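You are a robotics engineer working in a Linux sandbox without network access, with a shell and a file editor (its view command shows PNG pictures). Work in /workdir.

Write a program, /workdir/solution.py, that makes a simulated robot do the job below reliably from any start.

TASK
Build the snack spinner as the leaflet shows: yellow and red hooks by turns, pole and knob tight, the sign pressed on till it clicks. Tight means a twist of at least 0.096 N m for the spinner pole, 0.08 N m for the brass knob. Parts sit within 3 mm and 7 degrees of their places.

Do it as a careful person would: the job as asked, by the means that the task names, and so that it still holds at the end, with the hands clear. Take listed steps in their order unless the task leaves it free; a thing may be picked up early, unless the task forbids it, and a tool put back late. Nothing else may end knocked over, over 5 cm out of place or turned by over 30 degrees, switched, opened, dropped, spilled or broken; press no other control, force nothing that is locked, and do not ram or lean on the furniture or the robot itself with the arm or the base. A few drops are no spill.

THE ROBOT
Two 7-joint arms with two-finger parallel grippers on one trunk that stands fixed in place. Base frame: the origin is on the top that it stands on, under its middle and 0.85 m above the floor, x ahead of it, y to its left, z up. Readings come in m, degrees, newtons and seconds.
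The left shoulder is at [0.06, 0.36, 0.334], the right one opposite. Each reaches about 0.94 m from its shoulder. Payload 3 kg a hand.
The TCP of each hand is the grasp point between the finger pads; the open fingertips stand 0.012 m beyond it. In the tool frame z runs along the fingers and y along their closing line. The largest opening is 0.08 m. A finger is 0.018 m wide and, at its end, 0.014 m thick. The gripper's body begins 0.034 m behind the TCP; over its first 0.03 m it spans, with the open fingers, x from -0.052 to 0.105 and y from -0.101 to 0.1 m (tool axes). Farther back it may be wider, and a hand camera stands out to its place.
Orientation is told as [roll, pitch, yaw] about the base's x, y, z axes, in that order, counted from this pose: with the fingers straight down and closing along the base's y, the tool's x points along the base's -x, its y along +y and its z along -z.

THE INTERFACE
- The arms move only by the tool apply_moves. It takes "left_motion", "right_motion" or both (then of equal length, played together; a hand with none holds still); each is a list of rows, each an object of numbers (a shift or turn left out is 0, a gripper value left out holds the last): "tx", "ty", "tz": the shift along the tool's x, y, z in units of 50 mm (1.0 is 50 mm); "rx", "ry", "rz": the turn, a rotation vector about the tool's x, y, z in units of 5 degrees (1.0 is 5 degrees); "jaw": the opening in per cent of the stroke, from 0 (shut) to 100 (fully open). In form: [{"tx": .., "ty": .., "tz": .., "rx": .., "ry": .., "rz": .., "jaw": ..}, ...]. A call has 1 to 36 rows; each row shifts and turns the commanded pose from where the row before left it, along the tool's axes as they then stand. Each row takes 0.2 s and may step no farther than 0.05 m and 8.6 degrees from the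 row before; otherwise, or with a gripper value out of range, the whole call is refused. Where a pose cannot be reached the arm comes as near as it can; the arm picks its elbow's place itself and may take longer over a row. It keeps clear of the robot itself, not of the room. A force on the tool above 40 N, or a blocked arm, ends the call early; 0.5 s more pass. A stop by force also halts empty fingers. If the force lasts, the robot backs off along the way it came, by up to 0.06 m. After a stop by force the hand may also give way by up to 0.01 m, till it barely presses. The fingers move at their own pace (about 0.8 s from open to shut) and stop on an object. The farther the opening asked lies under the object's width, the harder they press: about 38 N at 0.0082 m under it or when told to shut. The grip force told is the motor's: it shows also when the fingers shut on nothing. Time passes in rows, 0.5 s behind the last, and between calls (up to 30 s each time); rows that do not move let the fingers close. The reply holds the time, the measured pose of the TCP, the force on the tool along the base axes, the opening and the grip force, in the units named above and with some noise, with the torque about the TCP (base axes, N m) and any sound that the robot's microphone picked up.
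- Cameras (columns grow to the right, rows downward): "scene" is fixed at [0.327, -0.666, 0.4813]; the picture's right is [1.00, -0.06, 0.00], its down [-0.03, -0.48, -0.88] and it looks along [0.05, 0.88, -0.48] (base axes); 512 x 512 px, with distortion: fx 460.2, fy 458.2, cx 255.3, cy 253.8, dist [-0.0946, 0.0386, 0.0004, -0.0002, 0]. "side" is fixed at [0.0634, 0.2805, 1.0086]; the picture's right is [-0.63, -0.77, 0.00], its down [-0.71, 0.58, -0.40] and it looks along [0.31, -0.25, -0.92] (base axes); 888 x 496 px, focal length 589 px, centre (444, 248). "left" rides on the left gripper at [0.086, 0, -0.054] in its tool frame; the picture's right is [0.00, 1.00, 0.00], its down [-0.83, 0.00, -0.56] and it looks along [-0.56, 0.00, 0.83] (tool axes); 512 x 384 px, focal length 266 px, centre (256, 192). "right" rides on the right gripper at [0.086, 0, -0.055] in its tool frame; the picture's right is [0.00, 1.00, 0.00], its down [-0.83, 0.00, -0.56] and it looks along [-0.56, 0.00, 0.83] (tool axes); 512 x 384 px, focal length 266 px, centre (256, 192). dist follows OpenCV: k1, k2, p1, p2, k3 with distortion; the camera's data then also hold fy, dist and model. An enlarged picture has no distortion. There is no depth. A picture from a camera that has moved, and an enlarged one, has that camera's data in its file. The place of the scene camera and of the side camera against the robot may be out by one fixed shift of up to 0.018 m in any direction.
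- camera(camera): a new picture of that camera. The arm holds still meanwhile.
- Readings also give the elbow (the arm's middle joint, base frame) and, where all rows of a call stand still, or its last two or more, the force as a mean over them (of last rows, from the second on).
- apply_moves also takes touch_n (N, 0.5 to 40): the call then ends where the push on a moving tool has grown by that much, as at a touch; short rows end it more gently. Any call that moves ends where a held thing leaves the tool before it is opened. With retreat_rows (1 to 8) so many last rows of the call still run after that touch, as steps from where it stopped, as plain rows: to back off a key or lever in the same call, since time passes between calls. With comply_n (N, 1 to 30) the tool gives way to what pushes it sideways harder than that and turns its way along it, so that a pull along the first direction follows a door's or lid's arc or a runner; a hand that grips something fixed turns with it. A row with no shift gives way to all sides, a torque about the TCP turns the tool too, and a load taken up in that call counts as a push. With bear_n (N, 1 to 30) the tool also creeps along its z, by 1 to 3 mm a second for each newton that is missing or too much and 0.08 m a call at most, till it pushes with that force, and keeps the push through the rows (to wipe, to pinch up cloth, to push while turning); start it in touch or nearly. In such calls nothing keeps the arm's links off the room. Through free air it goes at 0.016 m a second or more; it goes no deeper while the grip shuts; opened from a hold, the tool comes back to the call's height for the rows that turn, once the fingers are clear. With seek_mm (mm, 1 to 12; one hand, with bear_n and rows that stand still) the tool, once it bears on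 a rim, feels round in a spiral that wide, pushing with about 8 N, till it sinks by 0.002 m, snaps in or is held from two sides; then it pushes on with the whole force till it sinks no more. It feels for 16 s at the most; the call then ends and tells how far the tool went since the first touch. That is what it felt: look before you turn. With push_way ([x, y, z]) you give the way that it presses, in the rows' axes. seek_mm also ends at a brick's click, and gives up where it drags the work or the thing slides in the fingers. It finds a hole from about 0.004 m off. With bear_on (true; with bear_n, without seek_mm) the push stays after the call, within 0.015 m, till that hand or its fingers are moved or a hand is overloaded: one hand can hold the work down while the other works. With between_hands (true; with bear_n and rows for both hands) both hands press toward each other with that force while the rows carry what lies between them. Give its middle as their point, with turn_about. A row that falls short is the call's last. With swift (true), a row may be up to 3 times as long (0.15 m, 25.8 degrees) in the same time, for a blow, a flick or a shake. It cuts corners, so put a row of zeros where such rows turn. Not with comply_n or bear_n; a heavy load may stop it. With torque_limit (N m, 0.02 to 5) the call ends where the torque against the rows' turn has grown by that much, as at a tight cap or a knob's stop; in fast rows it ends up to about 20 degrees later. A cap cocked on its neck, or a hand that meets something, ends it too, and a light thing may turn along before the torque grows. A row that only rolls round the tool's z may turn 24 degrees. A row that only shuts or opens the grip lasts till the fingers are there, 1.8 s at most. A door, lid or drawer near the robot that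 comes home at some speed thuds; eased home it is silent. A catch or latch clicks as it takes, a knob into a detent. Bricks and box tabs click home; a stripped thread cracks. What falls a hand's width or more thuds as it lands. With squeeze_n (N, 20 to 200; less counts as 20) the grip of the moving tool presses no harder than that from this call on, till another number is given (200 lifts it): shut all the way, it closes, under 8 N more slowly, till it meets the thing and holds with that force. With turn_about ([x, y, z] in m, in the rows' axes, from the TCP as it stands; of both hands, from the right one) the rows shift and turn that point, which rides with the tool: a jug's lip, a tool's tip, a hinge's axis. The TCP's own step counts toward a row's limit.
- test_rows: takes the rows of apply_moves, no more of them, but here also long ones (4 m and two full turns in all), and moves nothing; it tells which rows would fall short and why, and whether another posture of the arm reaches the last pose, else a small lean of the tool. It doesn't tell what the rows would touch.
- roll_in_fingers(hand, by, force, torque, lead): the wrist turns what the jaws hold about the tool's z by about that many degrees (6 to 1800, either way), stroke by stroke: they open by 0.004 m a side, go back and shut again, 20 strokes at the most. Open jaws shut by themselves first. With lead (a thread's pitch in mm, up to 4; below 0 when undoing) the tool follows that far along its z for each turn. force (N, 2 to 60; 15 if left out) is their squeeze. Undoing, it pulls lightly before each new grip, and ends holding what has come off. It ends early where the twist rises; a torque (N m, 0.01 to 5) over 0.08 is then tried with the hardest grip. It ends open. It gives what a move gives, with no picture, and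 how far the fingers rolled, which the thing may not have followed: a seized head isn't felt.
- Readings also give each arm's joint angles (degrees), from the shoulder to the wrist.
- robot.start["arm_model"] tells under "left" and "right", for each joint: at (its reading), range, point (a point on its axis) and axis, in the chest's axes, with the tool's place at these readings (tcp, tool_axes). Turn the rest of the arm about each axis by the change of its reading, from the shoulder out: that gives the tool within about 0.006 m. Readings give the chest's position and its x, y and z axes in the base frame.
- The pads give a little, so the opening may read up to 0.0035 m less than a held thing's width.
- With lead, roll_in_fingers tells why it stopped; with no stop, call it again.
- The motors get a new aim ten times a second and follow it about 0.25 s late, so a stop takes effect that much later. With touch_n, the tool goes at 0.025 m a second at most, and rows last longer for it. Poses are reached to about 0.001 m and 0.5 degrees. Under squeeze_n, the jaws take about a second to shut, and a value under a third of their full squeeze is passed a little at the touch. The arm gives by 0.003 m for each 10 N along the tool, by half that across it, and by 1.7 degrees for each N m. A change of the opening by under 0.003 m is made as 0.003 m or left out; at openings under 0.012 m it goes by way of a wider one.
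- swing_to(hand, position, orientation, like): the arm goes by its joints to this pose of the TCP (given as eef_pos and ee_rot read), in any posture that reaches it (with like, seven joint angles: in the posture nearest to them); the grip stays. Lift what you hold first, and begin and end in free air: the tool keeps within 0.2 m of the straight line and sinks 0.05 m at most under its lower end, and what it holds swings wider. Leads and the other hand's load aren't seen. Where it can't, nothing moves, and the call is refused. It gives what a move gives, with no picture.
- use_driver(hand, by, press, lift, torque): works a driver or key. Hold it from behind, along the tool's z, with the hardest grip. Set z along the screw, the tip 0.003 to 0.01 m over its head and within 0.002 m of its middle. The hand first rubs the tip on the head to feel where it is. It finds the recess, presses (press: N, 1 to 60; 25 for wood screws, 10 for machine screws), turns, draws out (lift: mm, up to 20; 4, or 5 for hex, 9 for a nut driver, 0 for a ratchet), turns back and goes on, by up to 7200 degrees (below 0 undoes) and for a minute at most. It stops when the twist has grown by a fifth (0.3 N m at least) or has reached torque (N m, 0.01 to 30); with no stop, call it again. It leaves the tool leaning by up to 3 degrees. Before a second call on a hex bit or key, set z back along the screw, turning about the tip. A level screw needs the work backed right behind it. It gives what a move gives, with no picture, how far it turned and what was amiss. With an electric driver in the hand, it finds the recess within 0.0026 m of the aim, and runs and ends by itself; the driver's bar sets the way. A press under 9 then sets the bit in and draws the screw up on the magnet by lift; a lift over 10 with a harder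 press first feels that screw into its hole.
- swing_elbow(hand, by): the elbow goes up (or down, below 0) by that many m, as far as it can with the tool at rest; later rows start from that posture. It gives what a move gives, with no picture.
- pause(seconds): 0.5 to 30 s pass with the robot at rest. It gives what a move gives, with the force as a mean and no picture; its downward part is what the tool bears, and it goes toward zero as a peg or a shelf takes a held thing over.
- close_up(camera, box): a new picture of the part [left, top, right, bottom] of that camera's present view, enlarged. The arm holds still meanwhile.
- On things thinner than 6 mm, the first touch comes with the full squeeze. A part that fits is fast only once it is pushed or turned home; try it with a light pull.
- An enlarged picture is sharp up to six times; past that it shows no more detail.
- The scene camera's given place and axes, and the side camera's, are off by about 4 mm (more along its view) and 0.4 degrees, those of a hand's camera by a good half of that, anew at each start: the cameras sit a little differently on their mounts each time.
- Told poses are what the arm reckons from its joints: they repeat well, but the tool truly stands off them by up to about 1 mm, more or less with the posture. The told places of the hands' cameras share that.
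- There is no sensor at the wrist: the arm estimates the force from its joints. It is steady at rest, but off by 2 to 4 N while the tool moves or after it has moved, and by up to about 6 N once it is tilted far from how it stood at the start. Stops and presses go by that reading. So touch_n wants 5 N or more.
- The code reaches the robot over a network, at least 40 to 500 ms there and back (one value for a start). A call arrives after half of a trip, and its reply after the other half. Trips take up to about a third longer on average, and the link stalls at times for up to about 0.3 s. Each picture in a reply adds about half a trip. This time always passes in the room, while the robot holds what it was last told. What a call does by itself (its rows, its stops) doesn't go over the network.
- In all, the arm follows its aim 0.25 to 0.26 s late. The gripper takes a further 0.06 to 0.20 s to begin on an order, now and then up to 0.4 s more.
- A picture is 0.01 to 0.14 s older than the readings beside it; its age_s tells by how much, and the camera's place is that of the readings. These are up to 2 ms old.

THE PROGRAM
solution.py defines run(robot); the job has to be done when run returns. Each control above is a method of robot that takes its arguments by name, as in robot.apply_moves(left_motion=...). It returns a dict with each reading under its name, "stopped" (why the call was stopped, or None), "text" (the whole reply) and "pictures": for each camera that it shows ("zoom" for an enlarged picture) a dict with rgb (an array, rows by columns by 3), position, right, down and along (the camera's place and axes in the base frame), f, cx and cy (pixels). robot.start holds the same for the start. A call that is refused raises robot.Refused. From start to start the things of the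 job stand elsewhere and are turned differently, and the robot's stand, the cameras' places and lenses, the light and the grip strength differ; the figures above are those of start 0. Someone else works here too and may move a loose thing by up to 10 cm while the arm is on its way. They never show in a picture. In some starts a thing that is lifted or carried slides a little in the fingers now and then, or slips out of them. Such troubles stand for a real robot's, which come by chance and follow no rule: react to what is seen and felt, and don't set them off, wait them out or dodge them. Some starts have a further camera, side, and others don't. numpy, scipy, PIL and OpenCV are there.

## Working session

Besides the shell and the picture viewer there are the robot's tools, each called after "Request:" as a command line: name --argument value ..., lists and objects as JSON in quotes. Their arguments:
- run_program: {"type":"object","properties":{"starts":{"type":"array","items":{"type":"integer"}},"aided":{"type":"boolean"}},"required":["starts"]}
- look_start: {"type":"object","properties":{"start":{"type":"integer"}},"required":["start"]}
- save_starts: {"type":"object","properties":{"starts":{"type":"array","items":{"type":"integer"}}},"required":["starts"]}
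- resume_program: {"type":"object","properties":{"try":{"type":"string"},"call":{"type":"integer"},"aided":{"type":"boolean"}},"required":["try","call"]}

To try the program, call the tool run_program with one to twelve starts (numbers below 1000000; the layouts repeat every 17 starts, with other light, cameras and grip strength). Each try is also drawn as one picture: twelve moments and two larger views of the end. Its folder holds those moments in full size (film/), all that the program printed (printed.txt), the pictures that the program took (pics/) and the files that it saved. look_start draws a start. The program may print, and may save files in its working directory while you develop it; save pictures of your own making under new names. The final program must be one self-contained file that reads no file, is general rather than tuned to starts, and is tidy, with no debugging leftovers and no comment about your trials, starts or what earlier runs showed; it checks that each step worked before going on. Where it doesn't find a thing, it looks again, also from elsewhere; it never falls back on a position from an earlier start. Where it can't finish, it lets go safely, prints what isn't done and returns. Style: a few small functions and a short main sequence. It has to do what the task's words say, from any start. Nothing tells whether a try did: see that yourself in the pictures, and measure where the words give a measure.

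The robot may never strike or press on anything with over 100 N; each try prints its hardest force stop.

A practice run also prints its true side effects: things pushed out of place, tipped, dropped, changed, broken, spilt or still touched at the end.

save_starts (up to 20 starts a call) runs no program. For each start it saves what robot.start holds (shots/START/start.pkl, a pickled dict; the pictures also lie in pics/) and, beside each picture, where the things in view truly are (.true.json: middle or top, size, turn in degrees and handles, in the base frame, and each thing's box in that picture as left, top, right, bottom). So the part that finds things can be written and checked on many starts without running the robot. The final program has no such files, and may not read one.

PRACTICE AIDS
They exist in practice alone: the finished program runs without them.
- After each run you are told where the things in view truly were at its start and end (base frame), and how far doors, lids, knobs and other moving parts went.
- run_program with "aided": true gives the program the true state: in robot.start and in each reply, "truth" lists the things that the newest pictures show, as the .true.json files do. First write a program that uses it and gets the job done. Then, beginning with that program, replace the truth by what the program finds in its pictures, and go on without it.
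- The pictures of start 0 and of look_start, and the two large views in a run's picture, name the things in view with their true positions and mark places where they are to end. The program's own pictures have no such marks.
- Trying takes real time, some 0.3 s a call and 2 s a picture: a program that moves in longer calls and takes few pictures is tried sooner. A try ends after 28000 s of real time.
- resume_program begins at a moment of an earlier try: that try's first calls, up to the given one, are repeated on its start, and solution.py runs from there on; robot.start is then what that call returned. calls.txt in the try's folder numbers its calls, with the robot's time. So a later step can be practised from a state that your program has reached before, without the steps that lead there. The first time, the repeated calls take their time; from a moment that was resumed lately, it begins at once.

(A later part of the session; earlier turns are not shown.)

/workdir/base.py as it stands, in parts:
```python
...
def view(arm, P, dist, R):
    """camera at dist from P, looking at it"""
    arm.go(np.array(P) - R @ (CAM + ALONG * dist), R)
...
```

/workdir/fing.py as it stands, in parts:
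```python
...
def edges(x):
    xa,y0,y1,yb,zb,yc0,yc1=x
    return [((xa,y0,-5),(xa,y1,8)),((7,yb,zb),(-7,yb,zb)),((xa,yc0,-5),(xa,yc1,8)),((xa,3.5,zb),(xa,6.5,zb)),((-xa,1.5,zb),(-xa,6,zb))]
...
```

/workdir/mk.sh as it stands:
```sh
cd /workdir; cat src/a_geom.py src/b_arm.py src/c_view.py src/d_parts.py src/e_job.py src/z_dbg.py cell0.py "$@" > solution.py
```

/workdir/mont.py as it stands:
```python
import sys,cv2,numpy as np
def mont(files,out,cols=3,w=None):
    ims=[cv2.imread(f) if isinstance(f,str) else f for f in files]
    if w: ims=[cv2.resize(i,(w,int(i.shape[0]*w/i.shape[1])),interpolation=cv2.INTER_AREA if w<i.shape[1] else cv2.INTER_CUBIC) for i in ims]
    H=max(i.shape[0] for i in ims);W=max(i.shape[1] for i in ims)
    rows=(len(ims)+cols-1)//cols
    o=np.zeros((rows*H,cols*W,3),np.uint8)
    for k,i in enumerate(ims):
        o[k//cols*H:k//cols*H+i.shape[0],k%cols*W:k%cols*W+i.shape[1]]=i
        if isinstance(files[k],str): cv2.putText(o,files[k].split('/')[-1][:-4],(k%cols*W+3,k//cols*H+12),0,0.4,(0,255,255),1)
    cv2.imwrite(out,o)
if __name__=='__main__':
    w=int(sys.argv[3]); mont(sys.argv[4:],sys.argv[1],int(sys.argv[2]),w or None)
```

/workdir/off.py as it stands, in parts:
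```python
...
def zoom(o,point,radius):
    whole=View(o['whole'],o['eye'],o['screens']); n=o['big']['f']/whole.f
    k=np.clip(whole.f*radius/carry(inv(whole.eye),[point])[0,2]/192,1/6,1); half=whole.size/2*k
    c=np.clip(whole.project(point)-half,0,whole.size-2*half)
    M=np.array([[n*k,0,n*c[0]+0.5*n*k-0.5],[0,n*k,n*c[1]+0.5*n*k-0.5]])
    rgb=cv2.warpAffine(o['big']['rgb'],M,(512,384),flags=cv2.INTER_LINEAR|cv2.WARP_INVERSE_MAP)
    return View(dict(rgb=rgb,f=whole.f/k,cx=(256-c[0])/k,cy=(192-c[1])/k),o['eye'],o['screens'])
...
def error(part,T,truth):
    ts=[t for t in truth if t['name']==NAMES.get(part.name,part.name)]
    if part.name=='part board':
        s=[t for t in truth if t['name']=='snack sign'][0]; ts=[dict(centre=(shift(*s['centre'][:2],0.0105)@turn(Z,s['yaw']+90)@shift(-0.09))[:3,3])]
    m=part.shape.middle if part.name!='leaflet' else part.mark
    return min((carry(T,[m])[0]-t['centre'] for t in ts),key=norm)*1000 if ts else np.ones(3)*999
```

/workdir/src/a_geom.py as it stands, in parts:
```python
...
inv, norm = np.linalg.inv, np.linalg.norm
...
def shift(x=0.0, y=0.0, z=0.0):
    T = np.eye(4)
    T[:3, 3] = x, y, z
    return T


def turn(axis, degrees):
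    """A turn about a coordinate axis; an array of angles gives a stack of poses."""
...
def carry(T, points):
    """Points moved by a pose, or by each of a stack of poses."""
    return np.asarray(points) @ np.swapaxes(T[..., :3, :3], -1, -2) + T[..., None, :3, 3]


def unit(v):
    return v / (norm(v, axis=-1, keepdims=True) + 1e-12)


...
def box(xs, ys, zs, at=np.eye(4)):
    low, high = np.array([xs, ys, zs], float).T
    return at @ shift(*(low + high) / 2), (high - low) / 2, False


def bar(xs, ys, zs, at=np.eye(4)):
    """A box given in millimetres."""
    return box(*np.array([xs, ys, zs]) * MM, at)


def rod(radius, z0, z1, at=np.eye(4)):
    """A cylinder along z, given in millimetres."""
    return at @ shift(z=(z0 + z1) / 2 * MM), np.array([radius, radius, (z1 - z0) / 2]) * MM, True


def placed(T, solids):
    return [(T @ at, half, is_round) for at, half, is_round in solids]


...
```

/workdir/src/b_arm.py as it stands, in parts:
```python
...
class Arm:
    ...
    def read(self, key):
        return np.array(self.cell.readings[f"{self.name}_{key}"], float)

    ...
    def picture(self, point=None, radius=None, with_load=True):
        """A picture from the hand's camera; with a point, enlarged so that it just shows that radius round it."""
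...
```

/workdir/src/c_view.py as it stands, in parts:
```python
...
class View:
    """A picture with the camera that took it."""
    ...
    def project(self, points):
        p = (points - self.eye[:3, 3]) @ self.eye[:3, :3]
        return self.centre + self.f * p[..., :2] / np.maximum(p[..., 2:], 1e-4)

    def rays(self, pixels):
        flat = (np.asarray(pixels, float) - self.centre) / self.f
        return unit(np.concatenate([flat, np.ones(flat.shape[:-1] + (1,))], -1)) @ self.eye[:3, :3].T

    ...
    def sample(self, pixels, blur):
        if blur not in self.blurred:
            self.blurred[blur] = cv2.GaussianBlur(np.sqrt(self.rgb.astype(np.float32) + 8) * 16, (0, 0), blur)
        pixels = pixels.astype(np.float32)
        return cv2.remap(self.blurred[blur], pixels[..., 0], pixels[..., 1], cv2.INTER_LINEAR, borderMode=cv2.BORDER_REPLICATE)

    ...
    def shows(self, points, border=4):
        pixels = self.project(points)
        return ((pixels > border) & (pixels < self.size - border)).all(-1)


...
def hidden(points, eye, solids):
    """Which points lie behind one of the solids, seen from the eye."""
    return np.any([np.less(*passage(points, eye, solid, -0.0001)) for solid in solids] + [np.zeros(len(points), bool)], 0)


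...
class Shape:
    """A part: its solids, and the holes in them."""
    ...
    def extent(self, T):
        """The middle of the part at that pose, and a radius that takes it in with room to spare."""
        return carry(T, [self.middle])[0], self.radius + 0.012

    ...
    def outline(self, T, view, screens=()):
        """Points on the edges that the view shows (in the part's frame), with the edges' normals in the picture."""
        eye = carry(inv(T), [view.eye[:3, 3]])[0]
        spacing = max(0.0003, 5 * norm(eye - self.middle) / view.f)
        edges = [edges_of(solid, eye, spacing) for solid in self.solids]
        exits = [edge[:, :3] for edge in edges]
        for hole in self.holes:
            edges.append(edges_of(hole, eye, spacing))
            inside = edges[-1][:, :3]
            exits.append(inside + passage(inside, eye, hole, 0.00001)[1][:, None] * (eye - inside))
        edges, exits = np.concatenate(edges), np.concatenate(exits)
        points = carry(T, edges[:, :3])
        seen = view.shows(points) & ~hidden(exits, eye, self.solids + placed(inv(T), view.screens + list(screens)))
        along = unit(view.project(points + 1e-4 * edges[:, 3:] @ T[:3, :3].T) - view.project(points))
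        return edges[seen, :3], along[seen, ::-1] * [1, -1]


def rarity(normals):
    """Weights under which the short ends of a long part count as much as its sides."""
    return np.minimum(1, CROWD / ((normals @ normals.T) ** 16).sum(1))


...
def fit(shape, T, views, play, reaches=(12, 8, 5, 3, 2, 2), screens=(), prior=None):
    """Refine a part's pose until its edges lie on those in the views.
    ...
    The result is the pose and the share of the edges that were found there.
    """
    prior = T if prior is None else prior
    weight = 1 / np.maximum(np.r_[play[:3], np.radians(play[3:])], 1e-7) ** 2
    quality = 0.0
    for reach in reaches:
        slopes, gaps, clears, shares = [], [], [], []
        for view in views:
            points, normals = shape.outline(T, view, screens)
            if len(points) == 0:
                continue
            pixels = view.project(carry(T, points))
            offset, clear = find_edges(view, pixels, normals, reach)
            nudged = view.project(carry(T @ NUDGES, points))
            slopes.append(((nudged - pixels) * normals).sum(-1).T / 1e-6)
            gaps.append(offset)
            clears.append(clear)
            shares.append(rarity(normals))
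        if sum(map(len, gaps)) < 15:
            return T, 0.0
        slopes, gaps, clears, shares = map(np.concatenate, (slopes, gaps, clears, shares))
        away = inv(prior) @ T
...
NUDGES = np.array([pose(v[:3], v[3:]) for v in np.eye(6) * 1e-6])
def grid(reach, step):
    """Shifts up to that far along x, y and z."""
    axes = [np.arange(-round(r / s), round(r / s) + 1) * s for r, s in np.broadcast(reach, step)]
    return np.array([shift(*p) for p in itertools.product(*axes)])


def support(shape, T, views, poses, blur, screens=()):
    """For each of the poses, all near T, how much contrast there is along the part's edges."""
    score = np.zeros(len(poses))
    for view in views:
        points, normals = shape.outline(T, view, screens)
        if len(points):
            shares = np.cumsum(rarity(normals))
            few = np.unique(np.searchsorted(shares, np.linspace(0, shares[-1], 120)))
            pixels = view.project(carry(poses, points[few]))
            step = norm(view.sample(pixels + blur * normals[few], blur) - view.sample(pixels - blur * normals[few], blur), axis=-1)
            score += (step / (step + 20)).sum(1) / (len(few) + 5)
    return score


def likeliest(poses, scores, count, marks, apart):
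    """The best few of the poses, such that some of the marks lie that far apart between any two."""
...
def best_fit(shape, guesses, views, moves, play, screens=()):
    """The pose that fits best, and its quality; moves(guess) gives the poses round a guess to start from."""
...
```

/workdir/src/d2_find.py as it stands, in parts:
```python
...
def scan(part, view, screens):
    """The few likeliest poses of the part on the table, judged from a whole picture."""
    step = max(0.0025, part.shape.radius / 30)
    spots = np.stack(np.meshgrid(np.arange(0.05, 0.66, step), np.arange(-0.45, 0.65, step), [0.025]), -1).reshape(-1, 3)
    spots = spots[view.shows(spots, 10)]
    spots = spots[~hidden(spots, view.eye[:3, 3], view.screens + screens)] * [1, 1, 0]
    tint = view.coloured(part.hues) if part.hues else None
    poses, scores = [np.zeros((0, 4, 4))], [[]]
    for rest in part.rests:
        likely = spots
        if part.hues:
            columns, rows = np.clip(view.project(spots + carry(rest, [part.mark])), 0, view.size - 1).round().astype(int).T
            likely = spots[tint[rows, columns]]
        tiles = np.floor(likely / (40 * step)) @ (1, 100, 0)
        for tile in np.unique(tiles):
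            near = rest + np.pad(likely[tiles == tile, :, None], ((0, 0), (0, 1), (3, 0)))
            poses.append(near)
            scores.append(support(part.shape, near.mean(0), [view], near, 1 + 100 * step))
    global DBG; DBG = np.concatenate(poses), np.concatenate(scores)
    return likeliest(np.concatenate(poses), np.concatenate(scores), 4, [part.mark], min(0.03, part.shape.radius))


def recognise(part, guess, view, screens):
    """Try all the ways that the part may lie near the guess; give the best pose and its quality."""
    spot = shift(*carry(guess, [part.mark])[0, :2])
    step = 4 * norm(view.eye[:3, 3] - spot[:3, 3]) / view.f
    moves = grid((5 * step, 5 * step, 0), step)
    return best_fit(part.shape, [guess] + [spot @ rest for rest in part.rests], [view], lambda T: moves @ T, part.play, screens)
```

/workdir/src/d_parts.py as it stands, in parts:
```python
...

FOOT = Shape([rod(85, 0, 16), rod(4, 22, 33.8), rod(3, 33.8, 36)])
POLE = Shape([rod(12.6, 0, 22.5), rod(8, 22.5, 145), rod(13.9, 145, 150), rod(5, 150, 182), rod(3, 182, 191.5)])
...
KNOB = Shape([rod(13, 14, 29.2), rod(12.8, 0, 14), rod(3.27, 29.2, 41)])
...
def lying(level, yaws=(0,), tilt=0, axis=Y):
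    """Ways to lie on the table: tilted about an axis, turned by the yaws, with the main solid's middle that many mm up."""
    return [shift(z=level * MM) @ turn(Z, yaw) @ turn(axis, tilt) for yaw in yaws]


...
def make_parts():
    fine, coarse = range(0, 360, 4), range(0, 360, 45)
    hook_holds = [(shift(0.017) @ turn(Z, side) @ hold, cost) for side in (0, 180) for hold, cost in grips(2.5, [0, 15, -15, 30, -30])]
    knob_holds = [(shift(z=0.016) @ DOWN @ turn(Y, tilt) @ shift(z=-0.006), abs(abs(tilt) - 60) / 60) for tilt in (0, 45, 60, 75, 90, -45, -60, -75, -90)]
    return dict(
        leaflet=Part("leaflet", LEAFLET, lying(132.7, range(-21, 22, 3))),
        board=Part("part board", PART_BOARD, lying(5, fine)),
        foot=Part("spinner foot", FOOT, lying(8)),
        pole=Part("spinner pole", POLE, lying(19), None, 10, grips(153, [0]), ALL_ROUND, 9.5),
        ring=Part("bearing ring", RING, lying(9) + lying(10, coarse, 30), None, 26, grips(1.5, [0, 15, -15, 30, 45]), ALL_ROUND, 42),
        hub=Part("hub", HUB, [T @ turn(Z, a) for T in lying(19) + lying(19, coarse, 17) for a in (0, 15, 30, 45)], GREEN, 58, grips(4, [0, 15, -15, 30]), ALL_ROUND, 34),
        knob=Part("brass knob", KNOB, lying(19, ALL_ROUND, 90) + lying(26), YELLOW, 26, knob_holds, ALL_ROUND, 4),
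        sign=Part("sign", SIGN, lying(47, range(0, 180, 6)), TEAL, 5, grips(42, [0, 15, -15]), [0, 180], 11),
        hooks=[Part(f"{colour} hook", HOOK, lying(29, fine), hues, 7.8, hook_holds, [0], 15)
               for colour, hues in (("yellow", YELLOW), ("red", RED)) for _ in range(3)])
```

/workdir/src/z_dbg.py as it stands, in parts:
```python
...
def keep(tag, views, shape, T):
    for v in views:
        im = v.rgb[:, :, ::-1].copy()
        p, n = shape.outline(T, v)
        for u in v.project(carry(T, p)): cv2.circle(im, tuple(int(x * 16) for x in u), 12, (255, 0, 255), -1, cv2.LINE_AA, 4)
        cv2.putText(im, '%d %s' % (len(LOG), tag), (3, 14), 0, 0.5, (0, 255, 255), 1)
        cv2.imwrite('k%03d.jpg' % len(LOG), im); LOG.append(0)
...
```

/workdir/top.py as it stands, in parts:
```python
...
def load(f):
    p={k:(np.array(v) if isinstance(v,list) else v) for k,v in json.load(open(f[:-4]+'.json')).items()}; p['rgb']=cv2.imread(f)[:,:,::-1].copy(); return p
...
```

```bash
cd /workdir && python3 - <<'E'
s=open('src/c_view.py').read()
s=s.replace('''        """Points on the edges that the view shows (in the part's frame), with the edges' normals in the picture."""''','''        """Points on the edges that the view shows, each followed by its edge's direction, in the part's frame."""''')
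s=s.replace('''        points = carry(T, edges[:, :3])
        seen = view.shows(points) & ~hidden(exits, eye, self.solids + placed(inv(T), view.screens + list(screens)))
        along = unit(view.project(points + 1e-4 * edges[:, 3:] @ T[:3, :3].T) - view.project(points))
        return edges[seen, :3], along[seen, ::-1] * [1, -1]
''','''        covered = hidden(exits, eye, self.solids + placed(inv(T), view.screens + list(screens)))
        return edges[view.shows(carry(T, edges[:, :3])) & ~covered]
''')
s=s.replace('''    def rays(self''','''    def trace(self, T, edges):
        """Where the edges of a part at that pose lie in the picture, and their normals there."""
        pixels = self.project(carry(T, edges[:, :3]))
        along = unit(self.project(carry(T, edges[:, :3] + 1e-4 * edges[:, 3:])) - pixels)
        return pixels, along[..., ::-1] * [1, -1]

    def rays(self''')
s=s.replace('''            points, normals = shape.outline(T, view, screens)
            if len(points) == 0:
                continue
            pixels = view.project(carry(T, points))
''','''            edges = shape.outline(T, view, screens)
            if len(edges) == 0:
                continue
            pixels, normals = view.trace(T, edges)
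''').replace("carry(T @ NUDGES, points)","carry(T @ NUDGES, edges[:, :3])")
a=s.index("        points, normals = shape.outline(T, view, screens)\n        if len(points):"); b=s.index("    return score\n")
s=s[:a]+'''        edges = shape.outline(T, view, screens)
        if len(edges):
            shares = np.cumsum(rarity(view.trace(T, edges)[1]))
            pixels, normals = view.trace(poses, edges[np.unique(np.searchsorted(shares, np.linspace(0, shares[-1], 120)))])
            across, along = (norm(view.sample(pixels + blur * way, blur) - view.sample(pixels - blur * way, blur), axis=-1)
                             for way in (normals, normals[..., ::-1] * [1, -1]))
            score += (across ** 2 / (across ** 2 + (ALONG * along) ** 2 + SOFT ** 2)).sum(1) / (pixels.shape[1] + 5)
'''+s[b:]
s+="\n\nALONG, SOFT = 3, 10\n"
open('src/c_view.py','w').write(s)
s=open('src/z_dbg.py').read()
s=s.replace("p, n = shape.outline(T, v)","p = shape.outline(T, v)[:, :3]")
open('src/z_dbg.py','w').write(s)
s=open('src/d_parts.py').read()
s=s.replace("rod(85, 0, 16)","rod(84.8, 0, 8.5)").replace("FOOT, lying(8)","FOOT, lying(4.25)")
open('src/d_parts.py','w').write(s)
E
cat > t.py <<'E'
exec(open('off.py').read())
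# rank of the true candidate in the scan
key=sys.argv[1]
for ALONG,SOFT in ((0,20),(2,10),(3,10),(5,10),(3,20),(3,5)):
  for k in (0,1):
    R=[]
    for n in range(17):
        out,truth=pickle.load(open(f'surveys/{n}.pkl','rb')); o=out[k]
        P=make_parts(); part=P[key] if key in P else P['hooks'][int(key)]
        part.rests=part.rests[:int(sys.argv[2])]
        v=View(o['whole'],o['eye'],o['screens'])
        scan(part,v,[]); gs=likeliest(*DBG,20,[part.mark],min(0.03,part.shape.radius))
        R.append(next((i for i,g in enumerate(gs) if norm(error(part,g,truth)[:2])<10),99))
    print(key,ALONG,SOFT,k,R,flush=True)
E
export OMP_NUM_THREADS=1; (timeout 550 python3 t.py ring 1 > /tmp/a.txt) & (timeout 550 python3 t.py pole 1 > /tmp/b.txt); wait; cat /tmp/a.txt /tmp/b.txt
```

```text
ring 0 20 0 [1, 0, 0, 0, 0, 0, 0, 0, 0, 16, 0, 0, 0, 0, 0, 0, 0]
ring 0 20 1 [14, 99, 0, 0, 0, 0, 0, 99, 1, 99, 0, 0, 3, 3, 0, 99, 0]
ring 2 10 0 [0, 0, 0, 0, 0, 0, 0, 0, 0, 3, 0, 0, 0, 0, 0, 0, 0]
ring 2 10 1 [1, 99, 0, 0, 0, 0, 0, 0, 0, 16, 0, 0, 0, 0, 0, 99, 0]
ring 3 10 0 [0, 0, 0, 0, 0, 0, 0, 0, 0, 3, 0, 0, 0, 0, 0, 0, 0]
ring 3 10 1 [1, 99, 0, 0, 0, 0, 0, 0, 0, 11, 0, 0, 0, 0, 0, 99, 0]
ring 5 10 0 [0, 0, 0, 0, 0, 0, 0, 0, 0, 3, 0, 0, 0, 0, 0, 1, 0]
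ring 5 10 1 [2, 99, 0, 0, 0, 0, 0, 0, 0, 12, 0, 0, 0, 0, 0, 99, 0]
ring 3 20 0 [0, 0, 0, 0, 0, 0, 0, 0, 0, 3, 0, 0, 0, 0, 0, 0, 0]
ring 3 20 1 [4, 99, 0, 0, 0, 0, 0, 3, 0, 99, 0, 0, 0, 0, 0, 99, 0]
ring 3 5 0 [0, 0, 0, 0, 0, 0, 0, 0, 0, 2, 0, 0, 0, 0, 0, 0, 0]
ring 3 5 1 [1, 99, 0, 0, 0, 0, 0, 0, 0, 8, 0, 0, 0, 0, 0, 99, 0]
pole 0 20 0 [13, 10, 99, 12, 99, 99, 99, 4, 10, 99, 8, 15, 99, 17, 99, 99, 99]
pole 0 20 1 [12, 99, 16, 9, 15, 99, 99, 14, 99, 99, 99, 99, 99, 14, 5, 99, 99]
pole 2 10 0 [10, 1, 99, 4, 14, 17, 99, 1, 0, 99, 4, 99, 99, 12, 16, 6, 13]
pole 2 10 1 [5, 16, 15, 7, 6, 11, 12, 5, 12, 99, 99, 9, 16, 7, 3, 18, 8]
pole 3 10 0 [16, 1, 99, 5, 13, 16, 99, 2, 2, 99, 7, 99, 99, 18, 99, 6, 12]
pole 3 10 1 [9, 16, 99, 13, 6, 19, 15, 9, 18, 99, 99, 15, 99, 8, 9, 99, 11]
pole 5 10 0 [99, 3, 99, 8, 12, 19, 99, 2, 3, 99, 7, 99, 99, 99, 99, 7, 16]
pole 5 10 1 [10, 99, 99, 17, 13, 99, 19, 17, 99, 99, 99, 19, 99, 9, 17, 99, 13]
pole 3 20 0 [11, 3, 99, 6, 12, 16, 99, 2, 5, 99, 7, 16, 99, 99, 99, 8, 99]
pole 3 20 1 [6, 99, 99, 8, 6, 10, 99, 10, 99, 99, 99, 99, 99, 9, 4, 99, 15]
pole 3 5 0 [15, 1, 99, 10, 9, 99, 99, 2, 1, 99, 8, 99, 99, 99, 99, 9, 11]
pole 3 5 1 [11, 16, 99, 19, 9, 99, 17, 8, 99, 99, 99, 19, 15, 8, 16, 99, 9]
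```

```bash
cd /workdir && sed -i 's/^ALONG, SOFT = 3, 10/ALONG, SOFT = 2, 10/' src/c_view.py && cat >> off.py <<'E'
def true_screens(truth):
    L=[t for t in truth if t['name']=='spinner leaflet']; y=max(t['centre'][1] for t in truth if t['name'] in('crown cap','beer bottle'))
    s=[box((0.2,1),(-1,y+0.04),(0,0.28))]
    if L: s+=placed(shift(*L[0]['centre'][:2],0)@turn(Z,L[0]['yaw']+90)@shift(-0.0964),[bar((-2,2),(-210,210),(0,328),turn(Y,36))])
    return s
E
cat > t.py <<'E'
exec(open('off.py').read())
src=open('src/d2_find.py').read()
for step,blur,tile in eval(sys.argv[1]):
  exec(src.replace('max(0.0025, part.shape.radius / 30)',str(step)).replace('1 + 100 * step',str(blur)).replace('40 * step',str(tile)))
  for k in (0,1):
    R=[]
    for n in range(17):
        out,truth=pickle.load(open(f'surveys/{n}.pkl','rb')); o=out[k]
        part=make_parts()['pole']
        v=View(o['whole'],o['eye'],o['screens'])
        scan(part,v,true_screens(truth)); gs=likeliest(*DBG,20,[part.mark],min(0.03,part.shape.radius))
        R.append(next((i for i,g in enumerate(gs) if norm(error(part,g,truth)[:2])<10),99))
    print(step,blur,tile,k,R,flush=True)
E
export OMP_NUM_THREADS=1; (timeout 550 python3 t.py "[(0.0032,1.3,0.128),(0.0032,1.3,0.04),(0.002,1,0.04)]" > /tmp/a.txt) & (timeout 550 python3 t.py "[(0.002,1.3,0.04),(0.002,0.8,0.04)]" > /tmp/b.txt); wait; cat /tmp/a.txt /tmp/b.txt
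```

```text
0.0032 1.3 0.128 0 [0, 0, 5, 0, 1, 4, 12, 0, 0, 10, 2, 4, 8, 3, 2, 0, 2]
0.0032 1.3 0.128 1 [2, 5, 3, 0, 3, 4, 8, 3, 4, 99, 12, 5, 5, 2, 3, 5, 3]
0.0032 1.3 0.04 0 [0, 0, 4, 1, 4, 5, 12, 0, 0, 11, 3, 3, 6, 0, 2, 1, 2]
0.0032 1.3 0.04 1 [3, 6, 1, 0, 1, 3, 99, 2, 3, 11, 8, 6, 2, 0, 0, 5, 4]
0.002 1 0.04 0 [0, 1, 1, 1, 6, 7, 11, 0, 0, 13, 2, 3, 1, 0, 0, 0, 3]
0.002 1 0.04 1 [1, 5, 1, 0, 2, 3, 6, 2, 1, 9, 8, 4, 2, 0, 0, 5, 2]
0.002 1.3 0.04 0 [0, 0, 1, 2, 6, 7, 13, 0, 0, 14, 2, 4, 1, 0, 3, 1, 4]
0.002 1.3 0.04 1 [3, 6, 1, 1, 1, 5, 8, 4, 1, 13, 11, 5, 1, 1, 1, 4, 3]
0.002 0.8 0.04 0 [0, 1, 1, 1, 8, 8, 8, 0, 0, 10, 1, 3, 1, 0, 0, 0, 3]
0.002 0.8 0.04 1 [0, 4, 0, 0, 2, 3, 5, 2, 2, 5, 4, 6, 1, 1, 0, 4, 2]
```

```bash
cd /workdir && sed -i 's/step = max(0.0025, part.shape.radius \/ 30)/step = max(0.0025, part.shape.solids[0][1].max() \/ 25)/; s/1 + 100 \* step/0.6 + 200 * step/' src/d2_find.py && cat > t.py <<'E'
exec(open('off.py').read())
for key,k,N in eval(sys.argv[1]):
    R=[]; t0=time.time()
    for n in range(17):
        out,truth=pickle.load(open(f'surveys/{n}.pkl','rb')); o=out[k]
        P=make_parts(); part=P[key] if key in P else P['hooks'][int(key)]
        if key=='leaflet' and not any(t['name']=='spinner leaflet' for t in truth): continue
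        v=View(o['whole'],o['eye'],o['screens']); scr=true_screens(truth)[:1 if key=='leaflet' else 2]
        scan(part,v,scr); gs=likeliest(*DBG,N,[part.mark],min(0.03,part.shape.radius))
        qt,qf,rank,et=0,0,-1,0
        for i,g in enumerate(gs):
            T,q=recognise(part,g,zoom(o,*part.shape.extent(g)),scr)
            e=norm(error(part,T,truth))
            if e<20:
                if q>qt: qt,rank,et=q,i,e
            else: qf=max(q,qf)
        R.append('%d:%d/%d(%d,%.0f)'%(n,qt*100,qf*100,rank,et))
    print(key,k,'%.1fs'%((time.time()-t0)/17),' '.join(R),flush=True)
E
export OMP_NUM_THREADS=1; (timeout 570 python3 t.py "[('pole',0,16),('pole',1,16),('ring',0,6),('ring',1,6),('foot',1,3),('sign',0,3),('sign',1,3),('knob',0,3),('knob',1,3)]" > /tmp/a.txt) & (timeout 570 python3 t.py "[('leaflet',1,2),('0',1,5),('3',2,4),('board',0,2)]" > /tmp/b.txt); wait; cat /tmp/a.txt /tmp/b.txt
```

```text
pole 0 3.9s 0:67/49(0,1) 1:70/89(0,2) 2:62/36(5,2) 3:66/54(0,2) 4:61/64(4,1) 5:54/87(6,2) 6:64/47(12,2) 7:72/54(0,1) 8:60/54(0,2) 9:62/48(14,5) 10:67/99(2,2) 11:65/44(3,1) 12:52/65(2,1) 13:62/41(0,1) 14:68/40(3,4) 15:65/34(0,3) 16:59/45(2,1)
pole 1 4.5s 0:53/45(2,2) 1:54/67(4,2) 2:56/51(0,2) 3:56/48(1,3) 4:40/50(1,6) 5:40/50(4,2) 6:52/53(4,3) 7:56/61(2,2) 8:41/42(2,2) 9:48/57(7,3) 10:52/74(6,3) 11:36/48(5,2) 12:49/57(2,1) 13:58/56(0,1) 14:66/52(1,3) 15:64/58(3,3) 16:55/48(2,2)
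ring 0 7.3s 0:68/52(0,4) 1:71/39(0,3) 2:77/39(0,2) 3:66/53(0,2) 4:62/45(0,5) 5:62/47(0,4) 6:62/44(0,4) 7:73/48(0,4) 8:70/44(0,2) 9:79/51(0,2) 10:78/43(0,1) 11:58/43(0,2) 12:73/48(0,2) 13:73/48(0,4) 14:73/52(0,7) 15:83/41(0,2) 16:72/49(0,6)
ring 1 8.2s 0:46/45(0,5) 1:0/53(-1,0) 2:49/55(0,3) 3:52/41(0,6) 4:47/41(0,5) 5:46/34(0,6) 6:42/44(0,6) 7:63/46(0,5) 8:50/42(0,2) 9:0/49(-1,0) 10:68/55(0,2) 11:37/39(0,4) 12:56/43(0,4) 13:68/41(0,6) 14:63/52(0,4) 15:67/56(3,2) 16:65/44(0,3)
foot 1 2.2s 0:75/19(0,3) 1:80/20(0,1) 2:73/19(0,0) 3:82/23(0,1) 4:72/19(0,0) 5:74/17(0,1) 6:75/17(0,1) 7:80/20(0,1) 8:70/18(0,1) 9:84/20(0,1) 10:82/21(0,2) 11:76/19(0,1) 12:77/20(0,1) 13:78/20(0,3) 14:76/20(0,2) 15:86/20(0,2) 16:90/23(0,2)
sign 0 2.7s 0:69/34(0,5) 1:72/49(0,4) 2:68/31(0,2) 3:73/38(0,4) 4:66/33(0,2) 5:63/38(0,3) 6:75/33(0,2) 7:70/39(0,1) 8:68/29(0,6) 9:73/34(0,4) 10:70/38(0,2) 11:64/31(0,2) 12:70/29(0,2) 13:69/32(0,2) 14:73/48(0,4) 15:68/35(0,3) 16:78/35(0,3)
sign 1 2.5s 0:48/29(0,5) 1:62/39(0,2) 2:42/25(0,4) 3:55/27(0,5) 4:38/27(0,2) 5:35/26(0,3) 6:46/23(0,4) 7:56/28(0,4) 8:36/24(0,4) 9:61/27(1,6) 10:52/29(0,4) 11:32/24(0,2) 12:43/25(0,3) 13:56/31(0,3) 14:53/34(0,4) 15:53/31(0,3) 16:60/31(0,5)
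knob 0 1.9s 0:39/34(1,14) 1:52/37(1,4) 2:54/25(0,5) 3:45/47(0,5) 4:41/45(1,14) 5:38/33(1,11) 6:51/39(0,12) 7:63/0(0,7) 8:57/0(0,4) 9:61/41(0,5) 10:56/32(0,13) 11:54/30(0,6) 12:55/42(0,7) 13:32/48(0,12) 14:41/0(1,18) 15:48/0(0,5) 16:50/35(0,13)
leaflet 1 0.7s 2:50/43(0,5) 7:50/63(0,3) 8:51/32(0,4) 10:65/0(0,6) 14:58/0(1,1) 15:57/31(1,3)
0 1 8.5s 0:61/59(1,3) 1:54/52(3,2) 2:57/51(1,2) 3:63/36(0,2) 4:58/51(1,0) 5:55/34(0,2) 6:58/52(0,2) 7:61/42(1,2) 8:53/27(2,2) 9:67/34(0,2) 10:64/26(0,2) 11:51/39(0,6) 12:61/63(1,1) 13:69/52(0,3) 14:68/38(2,2) 15:69/55(0,3) 16:66/35(0,2)
3 2 7.1s 0:68/57(2,2) 1:71/48(0,4) 2:64/48(2,2) 3:0/47(-1,0) 4:55/55(3,3) 5:0/55(-1,0) 6:0/47(-1,0) 7:72/38(1,0) 8:66/47(3,3) 9:0/50(-1,0) 10:0/53(-1,0) 11:0/48(-1,0) 12:0/54(-1,0) 13:0/43(-1,0) 14:66/55(2,1) 15:0/49(-1,0) 16:67/51(0,1)
```

```bash
cd /workdir && cat >> off.py <<'E'
from mont import mont
def overlay(v,shape,T,txt=''):
    im=v.rgb[:,:,::-1].copy()
    for u in v.project(carry(T,shape.outline(T,v)[:,:3])): cv2.circle(im,tuple(int(x*16) for x in u),10,(255,0,255),-1,cv2.LINE_AA,4)
    cv2.putText(im,txt,(135,115),0,0.5,(0,255,255),1)
    return im
E
cat > t2.py <<'E'
exec(open('off.py').read())
ims=[]
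for n in (0,1,2,3,4,5,6,7,10,13,14,16):
    out,truth=pickle.load(open(f'surveys/{n}.pkl','rb')); o=out[0]
    part=make_parts()['knob']; v=View(o['whole'],o['eye'],o['screens']); scr=true_screens(truth)
    r=[]
    for g in scan(part,v,scr):
        z=zoom(o,*part.shape.extent(g)); r.append((*recognise(part,g,z,scr),z))
    T,q,z=max(r,key=lambda x:x[1]); ims.append(overlay(z,part.shape,T,'%d q%.2f'%(n,q))[96:288,128:384])
mont(ims,'pics/sv.png',4,500)
E
python3 t2.py
```

```text
(no output)
```

View /workdir/pics/sv.png

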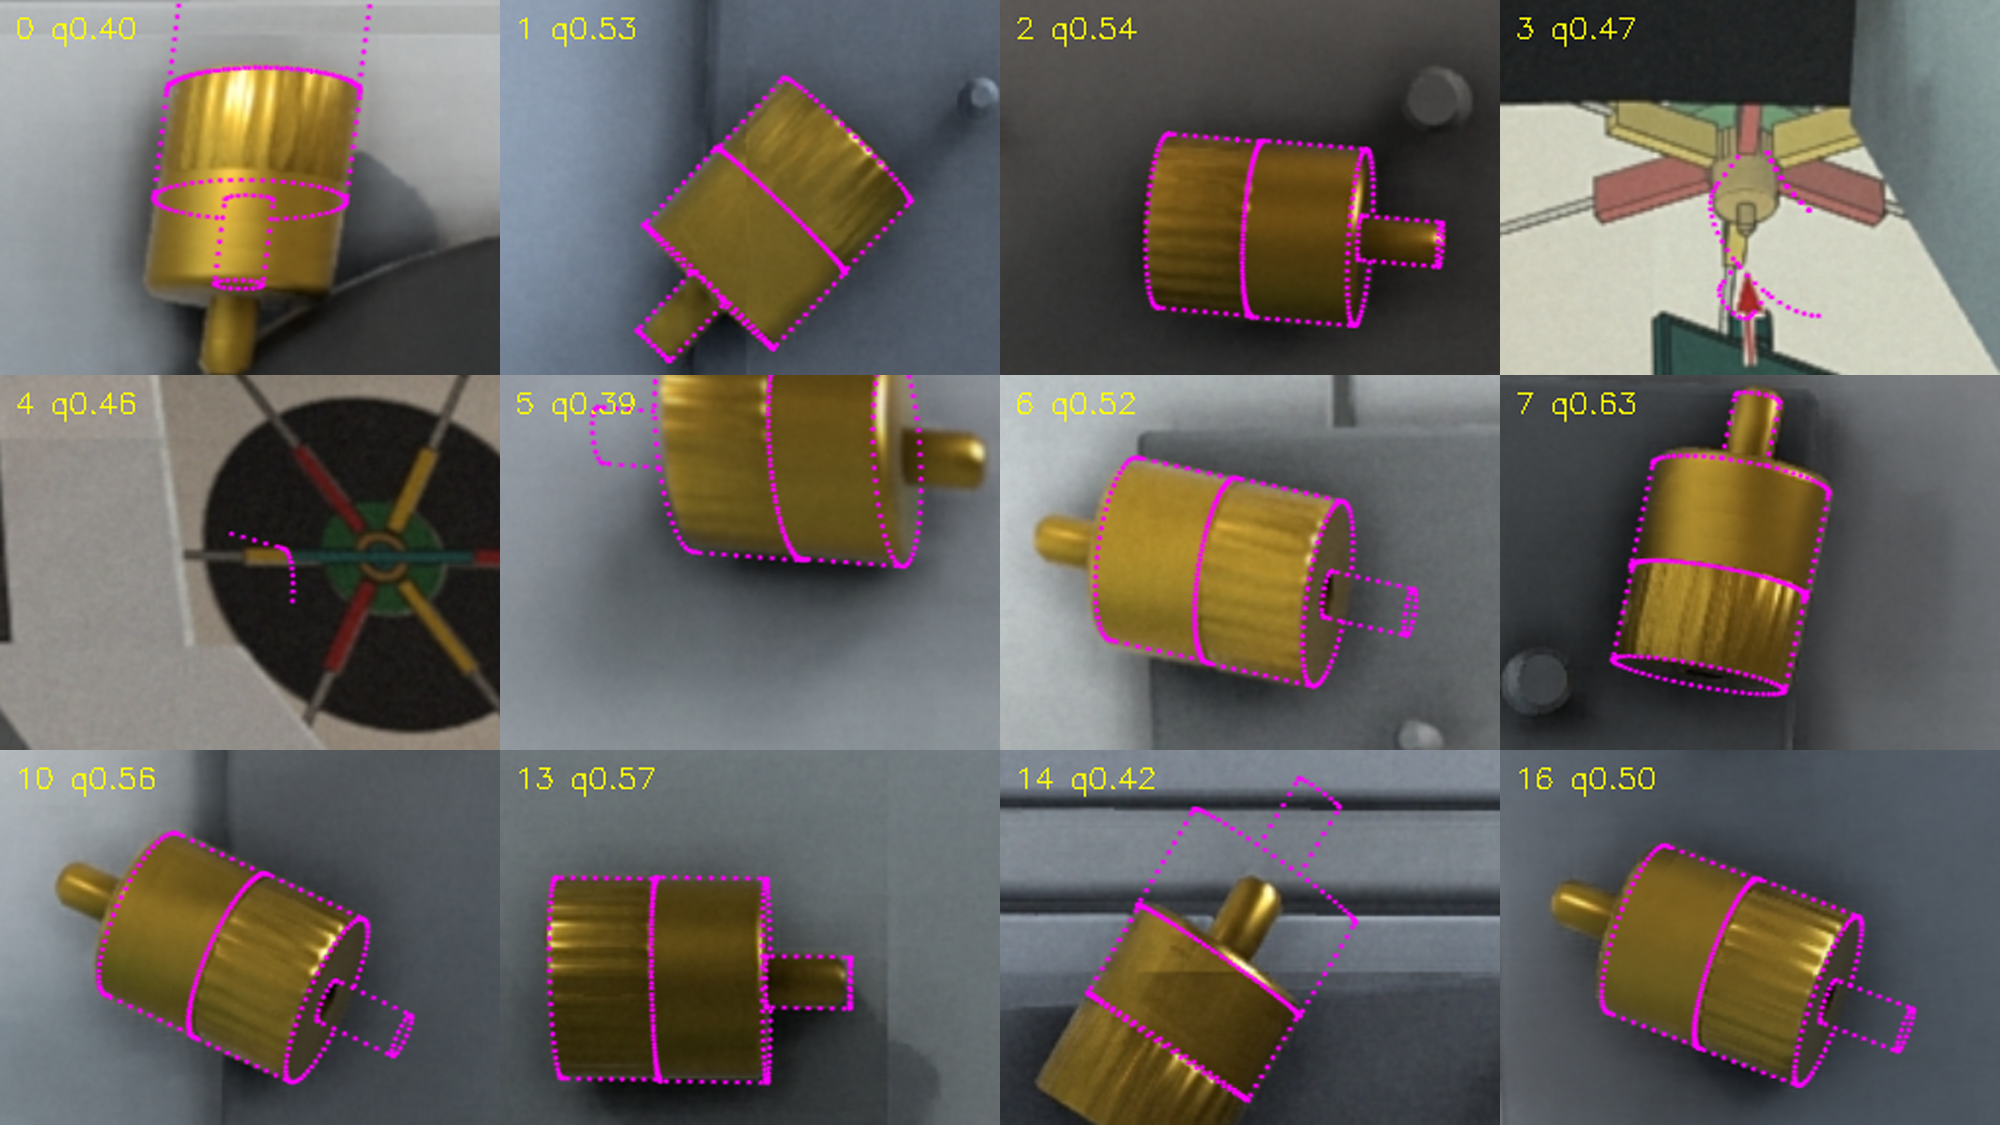

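```bash
cd /workdir && cat > t2.py <<'E'
exec(open('off.py').read())
D=[]
for n in range(17):
    if n==5: continue
    out,truth=pickle.load(open(f'surveys/{n}.pkl','rb')); o=out[0]
    t=[t for t in truth if t['name']=='brass knob'][0]
    z=zoom(o,np.array(t['centre']),0.03); r=[]
    gs=[shift(*t['centre'])@turn(Z,a)@turn(Y,90)@shift(z=-0.0205) for a in range(0,360,15)]
    mv=grid((0.002,0.002,0),0.001)
    T,q=best_fit(KNOB,gs,[z],lambda T:mv@T,np.array([.002,.002,.002,5,5,5]))
    D.append((T,z))
def shape(p):
    R,h,R2,h2,r,h3,r2,h4,m,rh=p
    return Shape([rod(R,0,h),rod(R2,h,h2),rod(r,h2,h3),rod(r2,h3,h4)],[rod(R+0.05,m,m),rod(rh,0,0)])
def score(p):
    sh=shape(p); return np.mean([fit(sh,T,[z],(.002,.002,.002,5,5,5),(5,3,2))[1] for T,z in D])
p=np.array([13,28.5,11.5,30,3.27,39.5,2,41,14,3.]); best=score(p); print(best,np.mean([fit(KNOB,T,[z],(.002,.002,.002,5,5,5),(5,3,2))[1] for T,z in D]))
for st in (0.6,0.6,0.3,0.3,0.15):
    for i in range(len(p)):
        for s in (-st,st):
            c=p.copy(); c[i]+=s; v=score(c)
            if v>best: best,p=v,c; break
    print(best,p,flush=True)
sh=shape(p)
mont([overlay(z,sh,*[(lambda r:(r[0],'%.2f'%r[1]))(fit(sh,T,[z],(.002,.002,.002,5,5,5)))][0])[96:288,128:384] for T,z in D[:8]],'pics/sv.png',4,500)
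E
OMP_NUM_THREADS=1 python3 t2.py
```

```text
0.5457961655626915 0.5582308772761098
0.5763131671879702 [12.4  29.1  10.9  30.    3.27 40.1   2.   41.   14.    3.  ]
0.5885258106844995 [12.4  29.7  10.9  29.4   3.27 40.7   1.4  41.   14.    3.  ]
0.6036247991171353 [12.7  29.4  10.6  29.4   3.27 40.7   1.4  41.   13.7   3.  ]
0.6041579931167133 [12.7  29.4  10.6  29.4   2.97 40.7   1.1  41.   13.7   3.  ]
0.6069347285359883 [12.7  29.4  10.6  29.25  3.12 40.7   1.1  40.85 13.7   3.  ]
```

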